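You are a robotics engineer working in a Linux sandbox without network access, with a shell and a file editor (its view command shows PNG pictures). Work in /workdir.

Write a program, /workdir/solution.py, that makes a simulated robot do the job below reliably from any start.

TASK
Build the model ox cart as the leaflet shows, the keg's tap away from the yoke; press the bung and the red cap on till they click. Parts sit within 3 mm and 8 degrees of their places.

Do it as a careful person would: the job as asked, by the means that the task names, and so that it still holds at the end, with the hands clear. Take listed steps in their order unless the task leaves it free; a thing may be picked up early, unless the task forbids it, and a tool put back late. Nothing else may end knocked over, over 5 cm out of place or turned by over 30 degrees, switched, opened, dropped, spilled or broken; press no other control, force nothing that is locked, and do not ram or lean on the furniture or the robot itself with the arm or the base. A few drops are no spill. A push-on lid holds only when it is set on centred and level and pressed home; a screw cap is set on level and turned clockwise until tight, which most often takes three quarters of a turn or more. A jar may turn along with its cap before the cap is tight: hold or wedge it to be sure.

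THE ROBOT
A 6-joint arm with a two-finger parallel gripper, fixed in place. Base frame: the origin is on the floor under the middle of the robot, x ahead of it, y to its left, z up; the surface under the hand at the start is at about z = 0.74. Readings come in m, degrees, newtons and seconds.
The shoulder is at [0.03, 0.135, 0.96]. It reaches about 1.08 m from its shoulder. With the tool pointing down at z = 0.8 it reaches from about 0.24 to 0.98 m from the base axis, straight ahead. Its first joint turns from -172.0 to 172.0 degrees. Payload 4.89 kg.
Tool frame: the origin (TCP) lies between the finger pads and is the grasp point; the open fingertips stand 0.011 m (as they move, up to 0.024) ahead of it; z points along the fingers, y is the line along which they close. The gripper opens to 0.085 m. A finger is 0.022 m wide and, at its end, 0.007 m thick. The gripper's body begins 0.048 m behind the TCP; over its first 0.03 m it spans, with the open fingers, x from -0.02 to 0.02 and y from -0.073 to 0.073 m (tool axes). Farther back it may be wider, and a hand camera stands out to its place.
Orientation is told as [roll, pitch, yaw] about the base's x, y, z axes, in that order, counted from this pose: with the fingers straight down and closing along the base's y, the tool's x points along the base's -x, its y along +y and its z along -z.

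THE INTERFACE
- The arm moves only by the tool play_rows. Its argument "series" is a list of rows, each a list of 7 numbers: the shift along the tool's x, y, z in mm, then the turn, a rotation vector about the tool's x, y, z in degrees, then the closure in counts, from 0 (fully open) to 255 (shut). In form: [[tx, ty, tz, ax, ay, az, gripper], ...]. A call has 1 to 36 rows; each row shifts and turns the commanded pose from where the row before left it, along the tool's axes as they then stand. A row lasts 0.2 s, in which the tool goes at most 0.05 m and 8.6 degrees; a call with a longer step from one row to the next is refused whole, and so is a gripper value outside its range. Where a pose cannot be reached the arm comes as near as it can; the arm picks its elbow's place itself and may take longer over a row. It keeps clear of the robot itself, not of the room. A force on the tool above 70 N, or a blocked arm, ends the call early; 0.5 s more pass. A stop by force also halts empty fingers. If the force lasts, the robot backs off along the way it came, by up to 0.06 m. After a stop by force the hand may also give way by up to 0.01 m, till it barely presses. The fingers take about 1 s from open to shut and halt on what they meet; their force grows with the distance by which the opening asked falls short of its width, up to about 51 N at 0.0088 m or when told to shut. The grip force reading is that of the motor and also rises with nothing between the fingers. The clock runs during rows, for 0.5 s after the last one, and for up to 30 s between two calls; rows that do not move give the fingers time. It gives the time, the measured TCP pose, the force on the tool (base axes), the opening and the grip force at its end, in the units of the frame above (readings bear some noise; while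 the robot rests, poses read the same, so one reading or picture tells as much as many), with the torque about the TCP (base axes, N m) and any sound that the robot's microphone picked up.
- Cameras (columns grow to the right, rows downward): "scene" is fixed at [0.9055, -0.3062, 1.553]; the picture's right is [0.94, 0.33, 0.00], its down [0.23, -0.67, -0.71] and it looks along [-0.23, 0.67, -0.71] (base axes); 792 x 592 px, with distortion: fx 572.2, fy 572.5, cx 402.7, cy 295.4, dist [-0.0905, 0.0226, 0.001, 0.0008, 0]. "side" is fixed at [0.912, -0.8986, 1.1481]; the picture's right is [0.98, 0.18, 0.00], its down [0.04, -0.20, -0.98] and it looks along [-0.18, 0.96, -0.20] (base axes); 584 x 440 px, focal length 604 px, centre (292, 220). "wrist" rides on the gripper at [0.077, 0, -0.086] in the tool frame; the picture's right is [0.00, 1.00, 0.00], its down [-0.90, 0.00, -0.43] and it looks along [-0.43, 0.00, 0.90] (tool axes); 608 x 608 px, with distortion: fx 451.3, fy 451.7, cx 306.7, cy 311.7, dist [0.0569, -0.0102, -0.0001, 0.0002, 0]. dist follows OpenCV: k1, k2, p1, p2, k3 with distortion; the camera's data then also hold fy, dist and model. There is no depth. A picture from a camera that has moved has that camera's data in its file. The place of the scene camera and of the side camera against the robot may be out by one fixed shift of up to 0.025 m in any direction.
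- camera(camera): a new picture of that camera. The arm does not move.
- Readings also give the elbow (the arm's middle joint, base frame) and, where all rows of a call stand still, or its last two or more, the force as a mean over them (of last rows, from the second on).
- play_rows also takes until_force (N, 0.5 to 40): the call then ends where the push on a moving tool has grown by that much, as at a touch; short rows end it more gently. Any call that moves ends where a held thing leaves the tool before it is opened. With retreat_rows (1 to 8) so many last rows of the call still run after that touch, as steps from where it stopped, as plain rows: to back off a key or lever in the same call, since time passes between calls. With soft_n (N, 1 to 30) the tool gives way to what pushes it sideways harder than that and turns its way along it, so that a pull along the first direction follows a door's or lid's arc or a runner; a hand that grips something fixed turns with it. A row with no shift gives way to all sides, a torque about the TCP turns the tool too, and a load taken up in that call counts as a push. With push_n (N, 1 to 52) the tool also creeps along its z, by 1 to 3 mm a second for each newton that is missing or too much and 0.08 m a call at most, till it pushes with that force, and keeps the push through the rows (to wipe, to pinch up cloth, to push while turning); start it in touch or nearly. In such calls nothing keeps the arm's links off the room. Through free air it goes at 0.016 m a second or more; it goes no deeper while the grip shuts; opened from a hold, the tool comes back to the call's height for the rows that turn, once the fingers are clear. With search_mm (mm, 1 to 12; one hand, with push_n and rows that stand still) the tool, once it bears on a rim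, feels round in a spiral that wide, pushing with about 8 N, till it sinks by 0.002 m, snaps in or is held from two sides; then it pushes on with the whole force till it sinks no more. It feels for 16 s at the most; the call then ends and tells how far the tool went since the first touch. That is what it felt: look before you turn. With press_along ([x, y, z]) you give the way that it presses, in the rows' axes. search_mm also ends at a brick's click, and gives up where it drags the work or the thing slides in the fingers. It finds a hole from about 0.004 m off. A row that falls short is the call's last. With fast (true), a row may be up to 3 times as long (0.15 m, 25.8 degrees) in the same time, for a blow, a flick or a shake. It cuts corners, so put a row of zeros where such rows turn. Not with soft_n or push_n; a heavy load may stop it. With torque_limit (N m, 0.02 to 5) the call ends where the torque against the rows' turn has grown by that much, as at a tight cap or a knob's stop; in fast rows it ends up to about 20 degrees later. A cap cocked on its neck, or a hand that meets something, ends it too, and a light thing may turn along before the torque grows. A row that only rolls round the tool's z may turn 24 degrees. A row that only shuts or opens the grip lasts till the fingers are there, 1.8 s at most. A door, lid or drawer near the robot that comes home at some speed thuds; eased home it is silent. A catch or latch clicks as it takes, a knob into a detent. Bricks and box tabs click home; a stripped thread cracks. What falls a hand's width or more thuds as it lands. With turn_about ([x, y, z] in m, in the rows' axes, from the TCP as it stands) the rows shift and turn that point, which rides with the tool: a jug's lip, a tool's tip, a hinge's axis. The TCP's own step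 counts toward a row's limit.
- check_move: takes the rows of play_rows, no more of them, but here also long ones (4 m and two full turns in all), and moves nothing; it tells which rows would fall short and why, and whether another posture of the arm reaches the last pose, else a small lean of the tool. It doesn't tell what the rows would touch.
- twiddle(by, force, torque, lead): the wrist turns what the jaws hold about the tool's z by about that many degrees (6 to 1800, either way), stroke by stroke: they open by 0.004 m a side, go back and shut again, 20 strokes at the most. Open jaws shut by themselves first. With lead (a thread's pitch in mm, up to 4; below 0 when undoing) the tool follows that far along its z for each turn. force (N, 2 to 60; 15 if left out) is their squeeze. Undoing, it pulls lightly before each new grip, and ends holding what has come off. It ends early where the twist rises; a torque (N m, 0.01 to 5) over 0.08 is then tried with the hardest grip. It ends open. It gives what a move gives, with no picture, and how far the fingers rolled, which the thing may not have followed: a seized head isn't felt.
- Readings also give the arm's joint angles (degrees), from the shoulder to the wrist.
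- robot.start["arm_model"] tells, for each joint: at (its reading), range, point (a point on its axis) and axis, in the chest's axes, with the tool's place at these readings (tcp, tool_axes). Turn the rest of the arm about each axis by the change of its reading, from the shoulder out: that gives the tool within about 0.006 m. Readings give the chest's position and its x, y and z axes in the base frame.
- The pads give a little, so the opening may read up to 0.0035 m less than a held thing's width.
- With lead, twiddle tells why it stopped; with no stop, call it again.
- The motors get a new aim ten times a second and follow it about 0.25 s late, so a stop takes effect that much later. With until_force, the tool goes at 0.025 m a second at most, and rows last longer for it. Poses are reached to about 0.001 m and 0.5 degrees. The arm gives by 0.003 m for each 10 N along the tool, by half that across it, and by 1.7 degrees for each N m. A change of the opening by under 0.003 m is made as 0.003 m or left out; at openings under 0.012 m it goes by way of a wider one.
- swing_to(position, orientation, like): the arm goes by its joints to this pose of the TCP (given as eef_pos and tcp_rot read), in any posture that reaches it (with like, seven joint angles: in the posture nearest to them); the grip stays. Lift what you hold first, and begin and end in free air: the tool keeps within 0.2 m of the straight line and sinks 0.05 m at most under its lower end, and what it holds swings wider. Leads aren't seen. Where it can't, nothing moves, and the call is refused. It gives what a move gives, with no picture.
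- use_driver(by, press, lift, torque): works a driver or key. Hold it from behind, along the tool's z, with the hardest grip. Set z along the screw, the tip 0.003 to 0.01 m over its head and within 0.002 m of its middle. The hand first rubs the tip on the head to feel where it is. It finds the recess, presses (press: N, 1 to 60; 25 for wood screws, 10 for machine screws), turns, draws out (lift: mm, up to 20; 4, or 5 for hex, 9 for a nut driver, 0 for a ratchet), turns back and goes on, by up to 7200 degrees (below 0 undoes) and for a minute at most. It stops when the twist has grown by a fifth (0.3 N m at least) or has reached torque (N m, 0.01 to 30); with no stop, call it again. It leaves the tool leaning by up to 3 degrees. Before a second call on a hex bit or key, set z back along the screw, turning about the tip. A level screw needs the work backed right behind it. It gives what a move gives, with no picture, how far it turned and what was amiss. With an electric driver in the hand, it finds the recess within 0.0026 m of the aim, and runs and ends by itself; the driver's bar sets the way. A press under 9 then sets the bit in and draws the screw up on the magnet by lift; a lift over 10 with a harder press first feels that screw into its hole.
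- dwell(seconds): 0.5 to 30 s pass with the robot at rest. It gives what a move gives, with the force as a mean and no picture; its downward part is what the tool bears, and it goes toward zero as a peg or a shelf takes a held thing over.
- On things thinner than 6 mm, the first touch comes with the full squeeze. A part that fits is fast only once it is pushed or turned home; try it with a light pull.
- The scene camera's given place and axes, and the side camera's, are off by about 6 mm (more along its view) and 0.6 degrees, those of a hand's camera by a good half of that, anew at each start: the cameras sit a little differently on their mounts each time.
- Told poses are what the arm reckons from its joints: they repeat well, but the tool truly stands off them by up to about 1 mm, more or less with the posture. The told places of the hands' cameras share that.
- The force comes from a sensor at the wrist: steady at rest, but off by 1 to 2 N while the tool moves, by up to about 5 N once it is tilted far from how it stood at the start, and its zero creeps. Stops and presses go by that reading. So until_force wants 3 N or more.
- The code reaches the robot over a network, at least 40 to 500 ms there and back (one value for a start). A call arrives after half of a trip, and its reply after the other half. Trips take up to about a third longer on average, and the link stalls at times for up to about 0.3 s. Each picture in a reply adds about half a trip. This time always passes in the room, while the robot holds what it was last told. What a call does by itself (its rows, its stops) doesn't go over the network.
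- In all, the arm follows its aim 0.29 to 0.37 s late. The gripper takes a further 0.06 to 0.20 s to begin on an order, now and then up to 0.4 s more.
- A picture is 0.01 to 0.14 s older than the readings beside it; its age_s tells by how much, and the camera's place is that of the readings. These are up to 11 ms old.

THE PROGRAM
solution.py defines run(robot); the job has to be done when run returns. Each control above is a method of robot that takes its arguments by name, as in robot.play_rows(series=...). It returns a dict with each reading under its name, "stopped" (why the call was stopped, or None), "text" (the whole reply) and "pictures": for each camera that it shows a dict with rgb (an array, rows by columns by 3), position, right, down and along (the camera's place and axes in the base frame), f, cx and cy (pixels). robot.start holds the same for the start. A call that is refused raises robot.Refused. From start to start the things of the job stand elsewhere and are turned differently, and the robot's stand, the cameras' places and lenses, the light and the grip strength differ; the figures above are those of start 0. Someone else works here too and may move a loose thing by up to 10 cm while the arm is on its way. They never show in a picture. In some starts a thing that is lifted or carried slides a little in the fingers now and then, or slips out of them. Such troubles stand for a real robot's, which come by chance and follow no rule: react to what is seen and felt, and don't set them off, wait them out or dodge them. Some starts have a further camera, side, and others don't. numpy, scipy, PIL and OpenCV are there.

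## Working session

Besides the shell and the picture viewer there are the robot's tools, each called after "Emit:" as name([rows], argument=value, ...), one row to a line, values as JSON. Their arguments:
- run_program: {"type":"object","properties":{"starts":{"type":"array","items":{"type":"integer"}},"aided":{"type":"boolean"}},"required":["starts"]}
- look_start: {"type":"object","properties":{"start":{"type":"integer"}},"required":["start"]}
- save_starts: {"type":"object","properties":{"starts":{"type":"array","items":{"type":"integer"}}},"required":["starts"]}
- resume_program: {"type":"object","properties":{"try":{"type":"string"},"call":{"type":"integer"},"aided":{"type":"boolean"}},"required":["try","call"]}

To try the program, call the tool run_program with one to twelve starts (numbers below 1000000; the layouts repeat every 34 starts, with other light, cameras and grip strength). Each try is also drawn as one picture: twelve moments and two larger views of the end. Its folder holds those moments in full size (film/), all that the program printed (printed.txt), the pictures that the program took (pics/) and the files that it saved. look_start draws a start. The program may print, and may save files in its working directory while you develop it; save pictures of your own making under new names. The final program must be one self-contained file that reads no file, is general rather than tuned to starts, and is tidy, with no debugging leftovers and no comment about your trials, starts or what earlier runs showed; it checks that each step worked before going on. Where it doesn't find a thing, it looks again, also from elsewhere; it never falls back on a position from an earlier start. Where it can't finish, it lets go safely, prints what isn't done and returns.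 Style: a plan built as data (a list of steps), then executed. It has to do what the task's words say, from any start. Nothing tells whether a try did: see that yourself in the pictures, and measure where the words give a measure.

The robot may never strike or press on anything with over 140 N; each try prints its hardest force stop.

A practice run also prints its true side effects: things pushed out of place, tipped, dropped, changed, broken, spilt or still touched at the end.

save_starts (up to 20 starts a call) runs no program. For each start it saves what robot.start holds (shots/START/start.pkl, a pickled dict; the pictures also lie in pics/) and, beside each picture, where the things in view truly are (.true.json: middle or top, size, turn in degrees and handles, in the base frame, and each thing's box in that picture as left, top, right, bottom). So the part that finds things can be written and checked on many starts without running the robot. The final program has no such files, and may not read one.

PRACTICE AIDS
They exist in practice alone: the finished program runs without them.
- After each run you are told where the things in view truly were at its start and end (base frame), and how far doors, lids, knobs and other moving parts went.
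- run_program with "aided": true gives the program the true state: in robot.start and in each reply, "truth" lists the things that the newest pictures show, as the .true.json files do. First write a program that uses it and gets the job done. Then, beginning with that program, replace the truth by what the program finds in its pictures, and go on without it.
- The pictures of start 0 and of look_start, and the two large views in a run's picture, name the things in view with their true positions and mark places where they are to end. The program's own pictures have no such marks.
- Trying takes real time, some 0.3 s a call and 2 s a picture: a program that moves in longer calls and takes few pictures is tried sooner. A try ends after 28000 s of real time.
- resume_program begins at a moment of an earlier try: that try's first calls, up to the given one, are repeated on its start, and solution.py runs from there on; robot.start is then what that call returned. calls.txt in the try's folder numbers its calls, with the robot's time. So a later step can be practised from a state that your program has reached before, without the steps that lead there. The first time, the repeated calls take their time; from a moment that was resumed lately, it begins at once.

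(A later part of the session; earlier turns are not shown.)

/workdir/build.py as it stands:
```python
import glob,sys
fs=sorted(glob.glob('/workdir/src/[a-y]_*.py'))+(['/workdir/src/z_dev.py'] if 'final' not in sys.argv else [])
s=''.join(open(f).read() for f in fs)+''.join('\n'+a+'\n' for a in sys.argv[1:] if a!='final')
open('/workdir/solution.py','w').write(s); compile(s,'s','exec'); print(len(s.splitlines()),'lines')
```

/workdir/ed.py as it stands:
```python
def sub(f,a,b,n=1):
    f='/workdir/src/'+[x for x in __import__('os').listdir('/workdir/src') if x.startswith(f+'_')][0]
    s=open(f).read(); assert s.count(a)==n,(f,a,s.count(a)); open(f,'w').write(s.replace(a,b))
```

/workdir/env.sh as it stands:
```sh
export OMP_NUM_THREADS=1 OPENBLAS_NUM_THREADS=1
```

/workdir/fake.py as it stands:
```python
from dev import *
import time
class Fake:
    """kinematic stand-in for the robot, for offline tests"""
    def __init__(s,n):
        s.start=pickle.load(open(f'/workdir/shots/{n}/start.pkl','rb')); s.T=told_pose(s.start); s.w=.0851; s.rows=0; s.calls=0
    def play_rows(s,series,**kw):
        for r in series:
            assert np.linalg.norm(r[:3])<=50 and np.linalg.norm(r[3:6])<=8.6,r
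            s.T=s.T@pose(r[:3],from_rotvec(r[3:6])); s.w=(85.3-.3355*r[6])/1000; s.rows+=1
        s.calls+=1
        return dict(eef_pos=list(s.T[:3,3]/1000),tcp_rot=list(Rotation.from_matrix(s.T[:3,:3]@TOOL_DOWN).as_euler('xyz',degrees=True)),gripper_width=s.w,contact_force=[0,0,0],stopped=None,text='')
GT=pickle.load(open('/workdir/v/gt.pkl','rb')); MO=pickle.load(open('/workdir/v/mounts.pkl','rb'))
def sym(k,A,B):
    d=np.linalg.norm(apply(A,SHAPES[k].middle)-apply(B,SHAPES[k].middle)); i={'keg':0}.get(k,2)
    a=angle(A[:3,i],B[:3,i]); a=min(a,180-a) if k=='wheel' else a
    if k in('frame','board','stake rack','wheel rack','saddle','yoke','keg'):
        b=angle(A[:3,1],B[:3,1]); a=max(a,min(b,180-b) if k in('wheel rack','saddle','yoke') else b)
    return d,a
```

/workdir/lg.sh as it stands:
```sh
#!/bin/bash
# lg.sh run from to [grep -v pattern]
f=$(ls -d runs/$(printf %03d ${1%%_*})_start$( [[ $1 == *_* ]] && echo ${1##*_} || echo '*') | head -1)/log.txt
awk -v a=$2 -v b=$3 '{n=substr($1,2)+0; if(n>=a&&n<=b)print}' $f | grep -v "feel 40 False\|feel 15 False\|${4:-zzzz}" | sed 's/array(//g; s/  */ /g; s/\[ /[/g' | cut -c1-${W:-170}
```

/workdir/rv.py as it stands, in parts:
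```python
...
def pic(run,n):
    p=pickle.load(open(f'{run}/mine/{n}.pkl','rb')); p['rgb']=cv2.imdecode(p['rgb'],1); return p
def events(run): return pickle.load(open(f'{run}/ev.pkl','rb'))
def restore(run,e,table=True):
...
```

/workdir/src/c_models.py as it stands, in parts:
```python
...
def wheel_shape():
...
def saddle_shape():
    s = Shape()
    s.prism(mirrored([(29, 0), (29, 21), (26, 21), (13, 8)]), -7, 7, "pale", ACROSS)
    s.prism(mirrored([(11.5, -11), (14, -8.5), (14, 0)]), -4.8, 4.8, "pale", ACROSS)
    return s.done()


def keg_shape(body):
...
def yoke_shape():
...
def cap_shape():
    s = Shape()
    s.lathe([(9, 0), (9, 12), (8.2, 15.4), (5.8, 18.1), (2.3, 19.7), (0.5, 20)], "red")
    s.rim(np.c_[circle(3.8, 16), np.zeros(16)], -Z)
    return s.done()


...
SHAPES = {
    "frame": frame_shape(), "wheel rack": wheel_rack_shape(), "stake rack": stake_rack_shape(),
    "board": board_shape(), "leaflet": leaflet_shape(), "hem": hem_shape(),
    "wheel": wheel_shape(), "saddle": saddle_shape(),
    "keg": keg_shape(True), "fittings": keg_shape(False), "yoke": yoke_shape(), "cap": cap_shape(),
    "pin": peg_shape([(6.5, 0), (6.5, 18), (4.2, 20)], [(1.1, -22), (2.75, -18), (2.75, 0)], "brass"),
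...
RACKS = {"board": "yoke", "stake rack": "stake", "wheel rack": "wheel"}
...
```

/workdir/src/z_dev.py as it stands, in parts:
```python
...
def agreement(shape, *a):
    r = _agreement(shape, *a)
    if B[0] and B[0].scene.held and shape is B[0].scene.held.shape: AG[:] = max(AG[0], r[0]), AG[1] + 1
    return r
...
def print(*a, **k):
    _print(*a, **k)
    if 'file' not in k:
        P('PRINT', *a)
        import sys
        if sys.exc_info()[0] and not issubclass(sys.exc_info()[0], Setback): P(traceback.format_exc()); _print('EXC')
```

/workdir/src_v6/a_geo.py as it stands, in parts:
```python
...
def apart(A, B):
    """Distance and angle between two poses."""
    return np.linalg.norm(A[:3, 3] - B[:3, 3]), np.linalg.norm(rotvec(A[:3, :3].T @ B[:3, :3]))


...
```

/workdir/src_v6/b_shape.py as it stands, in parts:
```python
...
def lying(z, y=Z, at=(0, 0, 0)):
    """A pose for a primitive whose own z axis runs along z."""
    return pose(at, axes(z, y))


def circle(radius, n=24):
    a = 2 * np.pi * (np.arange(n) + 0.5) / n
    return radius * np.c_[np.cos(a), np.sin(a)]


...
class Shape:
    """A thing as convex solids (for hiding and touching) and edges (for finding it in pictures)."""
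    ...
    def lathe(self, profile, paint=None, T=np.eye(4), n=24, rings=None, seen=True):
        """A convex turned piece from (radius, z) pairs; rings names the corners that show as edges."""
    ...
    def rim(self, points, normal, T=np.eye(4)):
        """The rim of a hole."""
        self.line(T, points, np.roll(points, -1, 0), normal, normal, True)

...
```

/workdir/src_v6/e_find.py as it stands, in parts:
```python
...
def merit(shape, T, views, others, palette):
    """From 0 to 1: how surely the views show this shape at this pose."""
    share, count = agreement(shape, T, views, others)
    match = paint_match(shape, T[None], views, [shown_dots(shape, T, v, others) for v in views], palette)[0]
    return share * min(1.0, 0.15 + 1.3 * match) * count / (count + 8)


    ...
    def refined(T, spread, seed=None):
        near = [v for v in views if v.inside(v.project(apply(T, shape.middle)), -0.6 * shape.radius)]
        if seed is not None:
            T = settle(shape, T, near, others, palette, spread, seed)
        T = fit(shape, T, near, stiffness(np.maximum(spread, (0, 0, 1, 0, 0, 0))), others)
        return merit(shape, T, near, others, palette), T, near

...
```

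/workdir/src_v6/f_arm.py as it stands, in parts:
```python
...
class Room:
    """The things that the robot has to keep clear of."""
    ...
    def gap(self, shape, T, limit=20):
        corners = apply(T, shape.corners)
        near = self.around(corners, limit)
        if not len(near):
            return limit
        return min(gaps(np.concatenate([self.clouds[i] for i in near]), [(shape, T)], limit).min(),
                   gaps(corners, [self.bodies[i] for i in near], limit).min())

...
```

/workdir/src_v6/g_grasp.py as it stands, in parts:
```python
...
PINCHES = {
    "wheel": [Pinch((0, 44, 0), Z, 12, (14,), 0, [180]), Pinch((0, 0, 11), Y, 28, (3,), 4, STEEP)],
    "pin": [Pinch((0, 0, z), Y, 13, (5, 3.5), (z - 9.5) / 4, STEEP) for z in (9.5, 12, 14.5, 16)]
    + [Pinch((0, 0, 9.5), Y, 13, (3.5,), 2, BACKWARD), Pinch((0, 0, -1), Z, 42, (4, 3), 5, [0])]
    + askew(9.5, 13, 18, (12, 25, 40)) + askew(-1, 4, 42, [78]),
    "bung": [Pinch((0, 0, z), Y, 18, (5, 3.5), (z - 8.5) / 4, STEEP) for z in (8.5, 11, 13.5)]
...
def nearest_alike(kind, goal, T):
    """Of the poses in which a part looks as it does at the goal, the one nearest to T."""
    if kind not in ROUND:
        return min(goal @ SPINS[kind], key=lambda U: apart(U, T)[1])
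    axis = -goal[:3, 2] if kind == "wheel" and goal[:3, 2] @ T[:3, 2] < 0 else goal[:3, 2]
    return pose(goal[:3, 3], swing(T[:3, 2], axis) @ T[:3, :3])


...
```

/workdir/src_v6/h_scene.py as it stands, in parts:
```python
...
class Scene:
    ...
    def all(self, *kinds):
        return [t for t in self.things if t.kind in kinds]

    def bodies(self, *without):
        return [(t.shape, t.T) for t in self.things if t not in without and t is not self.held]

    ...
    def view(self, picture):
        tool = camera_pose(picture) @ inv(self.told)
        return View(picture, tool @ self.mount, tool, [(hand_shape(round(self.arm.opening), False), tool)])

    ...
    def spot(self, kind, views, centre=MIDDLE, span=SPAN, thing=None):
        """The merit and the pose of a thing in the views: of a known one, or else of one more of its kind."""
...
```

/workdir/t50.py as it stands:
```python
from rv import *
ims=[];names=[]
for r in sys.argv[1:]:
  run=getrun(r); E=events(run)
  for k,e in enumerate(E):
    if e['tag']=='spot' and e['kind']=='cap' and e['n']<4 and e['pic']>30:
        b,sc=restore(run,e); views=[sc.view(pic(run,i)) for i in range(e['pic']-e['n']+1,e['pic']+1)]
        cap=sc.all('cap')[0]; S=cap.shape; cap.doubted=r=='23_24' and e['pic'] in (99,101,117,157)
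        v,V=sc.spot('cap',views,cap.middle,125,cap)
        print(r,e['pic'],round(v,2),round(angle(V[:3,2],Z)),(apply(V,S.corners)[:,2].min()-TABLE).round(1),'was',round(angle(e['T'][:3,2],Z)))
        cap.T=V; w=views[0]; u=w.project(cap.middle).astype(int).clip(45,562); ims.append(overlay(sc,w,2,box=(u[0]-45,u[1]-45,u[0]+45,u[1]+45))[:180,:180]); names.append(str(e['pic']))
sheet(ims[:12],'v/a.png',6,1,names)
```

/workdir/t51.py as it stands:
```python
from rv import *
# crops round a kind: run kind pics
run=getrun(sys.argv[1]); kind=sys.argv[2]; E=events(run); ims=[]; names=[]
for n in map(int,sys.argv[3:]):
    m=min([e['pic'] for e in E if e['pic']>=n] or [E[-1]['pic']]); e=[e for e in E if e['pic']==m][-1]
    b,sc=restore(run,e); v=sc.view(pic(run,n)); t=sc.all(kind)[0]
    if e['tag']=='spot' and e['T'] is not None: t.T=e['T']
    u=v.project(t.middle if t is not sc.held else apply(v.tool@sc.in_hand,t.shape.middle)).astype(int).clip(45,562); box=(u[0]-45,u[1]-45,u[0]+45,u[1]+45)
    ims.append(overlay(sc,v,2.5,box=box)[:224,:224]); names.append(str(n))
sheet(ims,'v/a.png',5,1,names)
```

```bash
cd /workdir && . ./env.sh; sed -n '/^def keg_shape/,/^$/p' src/c_models.py | head -8; cat > e9.py <<'E'
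from ed import sub
sub('c','''def cap_shape():
    s = Shape()
    s.lathe([(9, 0), (9, 12), (8.2, 15.4), (5.8, 18.1), (2.3, 19.7), (0.5, 20)], "red")
    s.rim(np.c_[circle(3.8, 16), np.zeros(16)], -Z)
''','''def cap_shape(whole):
    s = Shape()
    s.lathe([(9, 0), (9, 12), (8.2, 15.4), (5.8, 18.1), (2.3, 19.7), (0.5, 20)], "red", seen=whole)
    s.rim(np.c_[circle(3.3, 16), np.zeros(16)], -Z)
''')
sub('c','''    "wheel": wheel_shape(), "saddle": saddle_shape(),
    "keg": keg_shape(True), "fittings": keg_shape(False), "yoke": yoke_shape(), "cap": cap_shape(),
''','''    "wheel": wheel_shape(), "saddle": saddle_shape(), "yoke": yoke_shape(),
    "keg": keg_shape(True), "fittings": keg_shape(False), "cap": cap_shape(True), "socket": cap_shape(False),
''')
sub('e','''    value, T, near = max(trials, key=lambda t: t[0])
    if kind == "keg"''','''    if kind == "cap":
        # From above, a cap on its head has much the same outline as an upright one: its socket tells them apart.
        trials = [(value * (1 + 0.3 * agreement(SHAPES["socket"], T, near, others)[0]), T, near) for value, T, near in trials]
    value, T, near = max(trials, key=lambda t: t[0])
    if kind == "keg"''')
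E
python e9.py; python build.py; python t50.py 23_24 23_9 23_3 23_5 23_29 23_33 23_35 22_19 22_23 22_25 22_16 22_27 22_28 22_30 22_31 23_62 23_64
```

```text
def keg_shape(body):
    s = Shape()
    half = [(28.5, 10), (27.8, 25), (27.4, 31.2), (25.9, 41), (25.3, 47.2), (23.9, 50.2)]
    s.lathe([(r, -x) for r, x in half[::-1]] + half, "oak" if body else None, lying(X), 48,
            [0, 1, 2, 3, 4, 7, 8, 9, 10, 11], body)
    s.bore(6.25, 0, 0, 28.5, np.eye(4))
    s.lathe([(2.9, -71), (2.9, -50.2)], "brass", lying(X, at=(0, 0, -11.2)), 12, [])
    s.lathe([(4.4, -15), (4.4, -4)], "brass", pose((-60, 0, 0)), 12)
2322 lines
23_24 96 0.86 0 -1.6 was 2
23_24 99 1.02 155 -2.3 was 99
23_24 101 0.92 155 -2.1 was 90
23_24 117 0.95 155 -2.0 was 87
23_24 121 0.95 180 -2.4 was 5
23_24 129 0.99 177 -2.1 was 1
23_24 137 0.93 179 -2.6 was 4
23_24 157 1.14 88 -1.7 was 90
23_24 161 1.1 90 -2.1 was 90
23_9 104 0.91 0 0.1 was 0
23_3 107 0.95 0 18.7 was 0
23_5 101 0.79 4 0.4 was 1
23_29 93 0.9 0 1.3 was 0
23_33 99 0.91 1 -0.1 was 0
23_35 88 0.91 1 0.1 was 1
22_19 144 0.92 0 17.6 was 0
22_23 104 0.91 0 -0.1 was 0
22_25 89 0.73 90 13.6 was 48
22_16 96 0.9 1 0.0 was 1
22_27 131 0.91 0 0.3 was 0
22_28 107 0.88 0 -0.2 was 0
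22_30 103 0.91 1 -0.7 was 1
22_31 92 0.93 0 1.2 was 0
23_62 90 0.86 0 0.2 was 0
23_64 105 0.88 1 -0.9 was 0
```

```bash
cd /workdir && . ./env.sh; grep "cap" runs/022_start25/log.txt | cut -c1-180; python t51.py 22_25 cap 88 89 90 91
```

```text
[36 p17 270s]   spot cap 17 0.79 [702. 332. 755.]
[36 p17 271s] survey [ 77.69  -0.05 -88.33] [ 0.79 -0.72 -0.2 ] [('frame', [578.0, 521.0]), ('board', [800.0, 303.0]), ('stake rack', [458.0, 834.0]), ('wheel rack', [323.0, 634.0]
[364 p89 1211s]   spot cap 2 0.89 [-4.86  4.26  4.29 35.56 17.31 26.66]
[364 p89 1215s] take cap [702.63 331.44 765.79] cost 6.1 tilt 3 45 ((0, 0, 7.5), array([0., 1., 0.]), 18) open 29 29
[366 p90 1221s]   refit cap True 0.86 [-0.22  0.02 -0.02  0.04 -0.14 -0.35]
```

View /workdir/v/a.png

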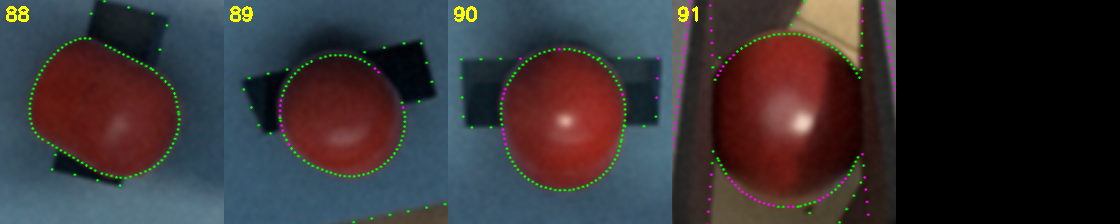

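```bash
cd /workdir && . ./env.sh; cat > e9.py <<'E'
from ed import sub
sub('e','''        for seed, (_, T, _) in enumerate([trials[0]] + trials[:4]):
            value, T, near = refined(T, (3, 3, 4, 10, 10, 8), seed or None)
            trials.append((value - 0.03, T, near))
''','''        for seed, (_, T, _) in enumerate([trials[0]] + trials[:4]):
            value, T, near = refined(T, (3, 3, 4, 10, 10, 8), seed or None)
            trials.append((value - 0.03, T, near))
        # A middling fit from close by may be of a part that leans on something.
        for seed in range(5, 13 if len(views) < 4 else 5):
            value, T, _ = max(trials, key=lambda t: t[0])
            if 0.35 < value < 0.78:
                value, T, near = refined(T, (3, 3, 4, 25, 25, 15), seed)
                trials.append((value - 0.03, T, near))
''')
E
python e9.py; python build.py; python t50.py 22_25 23_24 23_5; cat > t53.py <<'E'
# regression of close-up spots: every recorded inspect, new result against the recorded one
from rv import *
for run in sum([sorted(glob.glob(f'/workdir/runs/{a}_start*')) for a in sys.argv[1:]],[]):
  E=events(run); n=0
  for k,e in enumerate(E):
    if e['tag']=='spot' and e['n']<4 and e['T'] is not None and e['kind'] in PINCHES and e['kind'] not in('keg',):
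        b,sc=restore(run,e); views=[sc.view(pic(run,i)) for i in range(e['pic']-e['n']+1,e['pic']+1)]
        t=min(sc.all(e['kind']),key=lambda t:apart(t.T,e['T'])[0]); v0=merit(t.shape,e['T'],views,sc.bodies(t),sc.palette)
        if v0>0.8: continue
        v,V=sc.spot(t.kind,views,t.middle,125,t); n+=1
        d=apart(V,nearest_alike(t.kind,e['T'],V)) if V is not None else (0,0)
        print(run[14:],e['pic'],t.kind,round(v0,2),round(v,2),np.round(d,1),'!!' if d[0]>2 or d[1]>8 else '',flush=True)
E
python t53.py 022 023 2>&1 | tail -50
```

```text
2328 lines
22_25 89 0.73 90 13.6 was 48
23_24 96 0.86 0 -1.6 was 2
23_24 99 1.02 155 -2.3 was 99
23_24 101 0.92 155 -2.1 was 90
23_24 117 0.95 155 -2.0 was 87
23_24 121 0.95 180 -2.4 was 5
23_24 129 0.99 177 -2.1 was 1
23_24 137 0.93 179 -2.6 was 4
23_24 157 1.14 88 -1.7 was 90
23_24 161 1.1 90 -2.1 was 90
23_5 101 0.79 4 0.4 was 1
022_start16 23 saddle 0.7 0.7 [0.1 0.2] 
022_start16 56 saddle 0.76 0.77 [0.  0.1] 
022_start19 35 pin 0.79 0.79 [0. 0.] 
022_start19 53 saddle 0.71 0.71 [0.  0.2] 
022_start19 57 saddle 0.73 0.73 [0.  0.1] 
022_start19 61 saddle 0.73 0.74 [0. 0.] 
022_start19 66 saddle 0.78 0.79 [0.1 0.3] 
022_start19 96 bung 0.79 0.76 [0.  0.2] 
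022_start23 48 saddle 0.76 0.76 [0. 0.] 
022_start23 52 saddle 0.79 0.79 [0.1 0.2] 
022_start27 48 saddle 0.76 0.76 [0.  0.3] 
022_start28 48 saddle 0.79 0.79 [0.  0.1] 
022_start31 47 saddle 0.78 0.78 [0.  0.1] 
022_start31 58 bung 0.31 0.31 [0.3 1.4] 
023_start24 35 pin 0.78 0.78 [0.  0.2] 
023_start24 40 saddle 0.7 0.71 [0.  0.2] 
023_start24 45 saddle 0.69 0.7 [0.  0.1] 
023_start24 74 stake 0.57 0.58 [0. 0.] 
023_start24 89 yoke 0.78 0.8 [0. 0.] 
023_start24 99 cap 0.66 0.64 [0.2 1.2] 
023_start24 101 cap 0.56 0.57 [ 8.9 48.6] !!
023_start24 117 cap 0.62 0.62 [0.8 3. ] 
023_start24 121 cap 0.76 0.95 [ 14.3 175.8] !!
023_start24 129 cap 0.79 0.99 [ 14.1 177.6] !!
023_start24 137 cap 0.74 0.93 [ 14.1 176.6] !!
023_start29 45 saddle 0.67 0.68 [0.1 0.2] 
023_start29 50 saddle 0.67 0.67 [0. 0.] 
023_start29 61 bung 0.79 0.76 [0.  0.3] 
023_start32 50 wheel 0.77 0.77 [0.1 0. ] 
023_start32 100 wheel 0.75 0.75 [0. 0.] 
023_start32 104 wheel 0.03 0.06 [268.5  33.9] !!
023_start32 107 wheel 0.23 0.02 [337.2  59.5] !!
023_start33 27 pin 0.78 0.78 [0.  0.2] 
023_start33 37 pin 0.77 0.78 [0.  0.1] 
023_start33 48 saddle 0.7 0.7 [0.  0.1] 
023_start33 53 saddle 0.68 0.67 [0.1 0.2] 
023_start33 89 stake 0.7 0.7 [0.1 0. ] 
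023_start33 94 stake 0.74 0.75 [0. 0.] 
023_start5 46 saddle 0.74 0.74 [0.  0.1] 
023_start62 46 saddle 0.75 0.76 [0. 0.] 
023_start64 55 saddle 0.79 0.79 [0. 0.] 
023_start64 94 stake 0.78 0.78 [0.1 0.1] 
```

```bash
cd /workdir && . ./env.sh; cat > e9.py <<'E'
from ed import sub
sub('e','''        # A middling fit from close by may be of a part that leans on something.
        for seed in range(5, 13 if len(views) < 4 else 5):
            value, T, _ = max(trials, key=lambda t: t[0])
            if 0.35 < value < 0.78:
                value, T, near = refined(T, (3, 3, 4, 25, 25, 15), seed)
                trials.append((value - 0.03, T, near))
''','')
sub('c','"cap": (130, 155)','"cap": (30, 55, 130, 155)')
sub('h','''        fallen = bool(thing and thing.doubted and fixtures)
''','''        fallen = bool(thing and fixtures and (thing.doubted or kind == "cap"))
''')
E
python e9.py; python build.py; time python t50.py 22_25 23_24 23_9 23_3 23_5 23_29 23_33 23_35 22_19 22_23 22_16 22_27 22_28 22_30 22_31 23_62 23_64
```

```text
2322 lines
22_25 89 0.93 54 11.8 was 48
23_24 96 0.86 0 -1.6 was 2
23_24 99 1.02 155 -2.3 was 99
23_24 101 0.92 155 -2.1 was 90
23_24 117 0.95 155 -2.0 was 87
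23_24 121 0.95 180 -2.4 was 5
23_24 129 0.99 177 -2.1 was 1
23_24 137 0.93 179 -2.6 was 4
23_24 157 1.14 88 -1.7 was 90
23_24 161 1.1 90 -2.1 was 90
23_9 104 0.91 0 0.1 was 0
23_3 107 0.95 0 18.7 was 0
23_5 101 0.79 4 0.4 was 1
23_29 93 0.9 0 1.3 was 0
23_33 99 0.91 1 -0.1 was 0
23_35 88 0.91 1 0.1 was 1
22_19 144 0.92 0 17.6 was 0
22_23 104 0.91 0 -0.1 was 0
22_16 96 0.9 1 0.0 was 1
22_27 131 0.91 0 0.3 was 0
22_28 107 0.88 0 -0.2 was 0
22_30 103 0.91 1 -0.7 was 1
22_31 92 0.93 0 1.2 was 0
23_62 90 0.86 0 0.2 was 0
23_64 105 0.88 1 -0.9 was 0
real	0m50.147s
user	0m50.032s
sys	0m0.222s
```

```bash
cd /workdir && . ./env.sh; W=190 ./lg.sh 23_24 335 366 "sits stake"; cat > t54.py <<'E'
from rv import *
seen=set()
for run in sorted(glob.glob('/workdir/runs/0[12]*_start*'))[::-1]:
    s=int(run.split('start')[1])%34
    if s in seen or not os.path.exists(run+'/ev.pkl'): continue
    try: e=[e for e in events(run) if e['tag']=='survey'][0]
    except Exception: continue
    if 'things' not in e: continue
    try: b,sc=restore(run,e)
    except Exception: continue
    seen.add(s); F=sc.all('frame')[0].T; out=[]
    for side in (1,-1):
        for t in sc.all('leaflet',*RACKS):
            room=Room(None,[(SHAPES['full '+t.kind] if t.kind in RACKS else t.shape,t.T)])
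            g=min(room.gap(SHAPES['wheel'],F@lying(Y,at=(-45,side*y,78)),40) for y in (67,90,110,124))
            if g<30: out.append((t.kind,round(float(g),1)))
    print(s,out,end='; ')
E
python t54.py
```

```text
[336 p84 1213s] feel 8 False before [-0.19 -0.19 0.23] after [-0.2 1.22 -0.67 -0.07 0.06 0.14] [-0.2 0.8 -0.1]
[338 p84 1218s] held 12.1 [-1.2 0.4 -1.7] [-0.93 -0. -0.85 0. 0.07 -0. ]
[341 p85 1229s] sight 0.88 4 [-0.13 0.19 -0.01 -0.19 -0.17 -0.04]
[341 p85 1229s] refit frame True 0.64 [0.19 0.4 0.03 -0.06 0.09 0.1 ]
[343 p85 1236s] feel 9 False before [0.08 0.64 -0.05] after [0.21 0.35 2.63 0.07 -0.16 0.05] [-1.1 -0.9 4.7]
[346 p86 1243s] refit frame True 0.64 [-0.15 -0.23 0.04 -0.04 0. -0.1 ]
[346 p86 1244s] take yoke [1005.68 155.6 786.76] cost 3.6 tilt 15 15 ((0, 45, 11), [1., 0., 0.]), 20) open 31 31
[350 p87 1254s] reckon [-0.56 -1.03 -0.49 -0.14 -0.1 0.01]
[350 p87 1254s] refit yoke True 0.78 [0.4 1.51 0.26 0.46 -0.71 -0.08]
[352 p87 1259s] feel 8 False before [0.49 -0.09 -0.56] after [0.73 0.05 -1.11 -0.12 0.17 0.21] [-0.5 0.5 -0.9]
[354 p87 1265s] held 20.0 [-0.6 0.8 -1.2] [0.13 0. -1.38 -0. -0.21 -0. ]
[355 p87 1267s] TEXT stopped in row 8: the held thing left the tool; the commanded pose is now the measured one ['heard: thud'] [0.0, -0.6, -0.7]
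[355 p87 1267s] PRINT fit yoke: the arm was stopped on its way
[357 p87 1271s] feel 10 False before [0.3 -0.1 0. ] after [0.4 -0.2 0.2 0.01 0.14 0.03] [-0.3 -0.1 -1.2]
[362 p89 1283s] spot yoke 2 0.79 [105. -26.77 31.89 -39.28 -84.16 -38.73]
[366 p91 1295s] spot yoke 2 0.9 [0.01 -0.05 0.45 0.09 0.15 0.03]
[366 p91 1296s] take yoke [967.84 201.49 778.84] cost 2.9 tilt 15 15 ((0, 0, 7), [1., 0., 0.]), 20) open 31 31
9 []; 30 []; 28 []; 5 []; 1 []; 33 []; 32 [('stake rack', 0.1)]; 3 []; 29 []; 24 []; 31 []; 27 [('wheel rack', 29.7)]; 25 []; 23 []; 19 []; 16 []; 26 []; 22 []; 20 []; 8 []; 6 []; 4 []; 18 [('wheel rack', 25.2)]; 15 []; 14 [('board', 22.9)]; 13 []; 12 []; 11 []; 10 []; 7 []; 21 []; 2 []; 17 []; 0 []; 
```

```bash
cd /workdir && . ./env.sh; for r in runs/02[123]_start*; do awk '/take cap/{c=1} /take (bung|stake|yoke|keg|pin)/{c=0} c&&/feel 9 |bear|snap/{print}' $r/log.txt | tail -4 | sed 's/  */ /g; s/\[ /[/g' | awk -v r=${r#runs/} 'BEGIN{printf "%s: ", r} /feel 9/{for(i=1;i<=NF;i++) if($i=="after") printf "feel %s F%s ", $(i+3), $NF} /bear/{printf "bear %s F%s ", $10, $NF} /snap/{printf "SNAP "} END{print ""}'; done
```

```text
021_start19: 
021_start20: feel 3.81 F1.9] bear 0.3 F9.7] SNAP bear -0.8 F16.8] 
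021_start22: 
021_start23: 
021_start25: 
021_start26: 
022_start16: feel 4.38 F1.6] SNAP bear -0.3 F8.5] 
022_start19: SNAP feel 4.37 F-2.1] 
022_start23: feel 4.58 F] bear 0. F10.4] SNAP bear -0.5 F16.2] 
022_start25: feel 4.02 F10.2] SNAP bear 0. F13.4] 
022_start27: SNAP feel 3.8 F0.8] 
022_start28: feel 3.69 F8.7] SNAP bear 0. F9.9] 
022_start30: feel 3.99 F8.1] SNAP bear -0.2 F11.8] 
022_start31: feel 4.21 F2.1] SNAP bear -0.1 F8.7] 
023_start24: feel 14.53 F] feel 16.1 F-0.1] SNAP feel 3.8 F-1.2] 
023_start29: feel 3.87 F9.4] SNAP bear 0.1 F12.4] 
023_start3: feel 8.3 F0.6] bear -0.2 F1.6] SNAP bear -0.7 F16.9] 
023_start32: 
023_start33: feel 3.79 F7.5] SNAP bear 0. F9.4] 
023_start35: SNAP feel 3.03 F-1.6] 
023_start5: SNAP feel 3.63 F-0.5] 
023_start62: SNAP feel 3.9 F-1.4] 
023_start64: feel 4.06 F1.9] SNAP bear 0. F8.9] 
023_start9: feel 4.61 F1.6] SNAP bear 0.1 F9.6] 
```

```bash
cd /workdir; ls; wc -l src/*.py solution.py; cat env.sh; cat build.py; cat ed.py
```

```text
build.py
chaos.py
dev.py
e1.py
e2.py
e3.py
e4.py
e5.py
e6.py
e7.py
e8.py
e9.py
ed.py
env.sh
exp1.py
exp2.py
exp3.py
exp_common.py
fake.py
fit_frame.py
fit_joint.py
fit_pad.py
fit_parts.py
gt.py
gt2.py
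lg.sh
log.txt
mem.py
mv.py
pics
runs
rv.py
score.py
shapefit.py
sheet.py
shots
solution.py
src
src_v1
src_v2
src_v3
src_v4
src_v5
src_v6
start0
t1.py
t10.py
t11.py
t12.py
t13.py
t14.py
t15.py
t16.py
t17.py
t18.py
t19.py
t2.py
t20.py
t21.py
t22.py
t23.py
t24.py
t25.py
t26.py
t27.py
t28.py
t29.py
t3.py
t30.py
t31.py
t32.py
t33.py
t34.py
t35.py
t36.py
t37.py
t38.py
t39.py
t4.py
t40.py
t41.py
t42.py
t43.py
t44.py
t45.py
t46.py
t47.py
t48.py
t49.py
t5.py
t50.py
t51.py
t52.py
t53.py
t54.py
t6.py
t7.py
t8.py
t9.py
tr.py
truth.py
v
   153 src/a_geo.py
   204 src/b_shape.py
   223 src/c_models.py
   179 src/d_view.py
   251 src/e_find.py
   183 src/f_arm.py
   266 src/g_grasp.py
   324 src/h_scene.py
   441 src/i_job.py
    98 src/z_dev.py
  2322 solution.py
  4644 total
export OMP_NUM_THREADS=1 OPENBLAS_NUM_THREADS=1
import glob,sys
fs=sorted(glob.glob('/workdir/src/[a-y]_*.py'))+(['/workdir/src/z_dev.py'] if 'final' not in sys.argv else [])
s=''.join(open(f).read() for f in fs)+''.join('\n'+a+'\n' for a in sys.argv[1:] if a!='final')
open('/workdir/solution.py','w').write(s); compile(s,'s','exec'); print(len(s.splitlines()),'lines')
def sub(f,a,b,n=1):
    f='/workdir/src/'+[x for x in __import__('os').listdir('/workdir/src') if x.startswith(f+'_')][0]
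    s=open(f).read(); assert s.count(a)==n,(f,a,s.count(a)); open(f,'w').write(s.replace(a,b))
```

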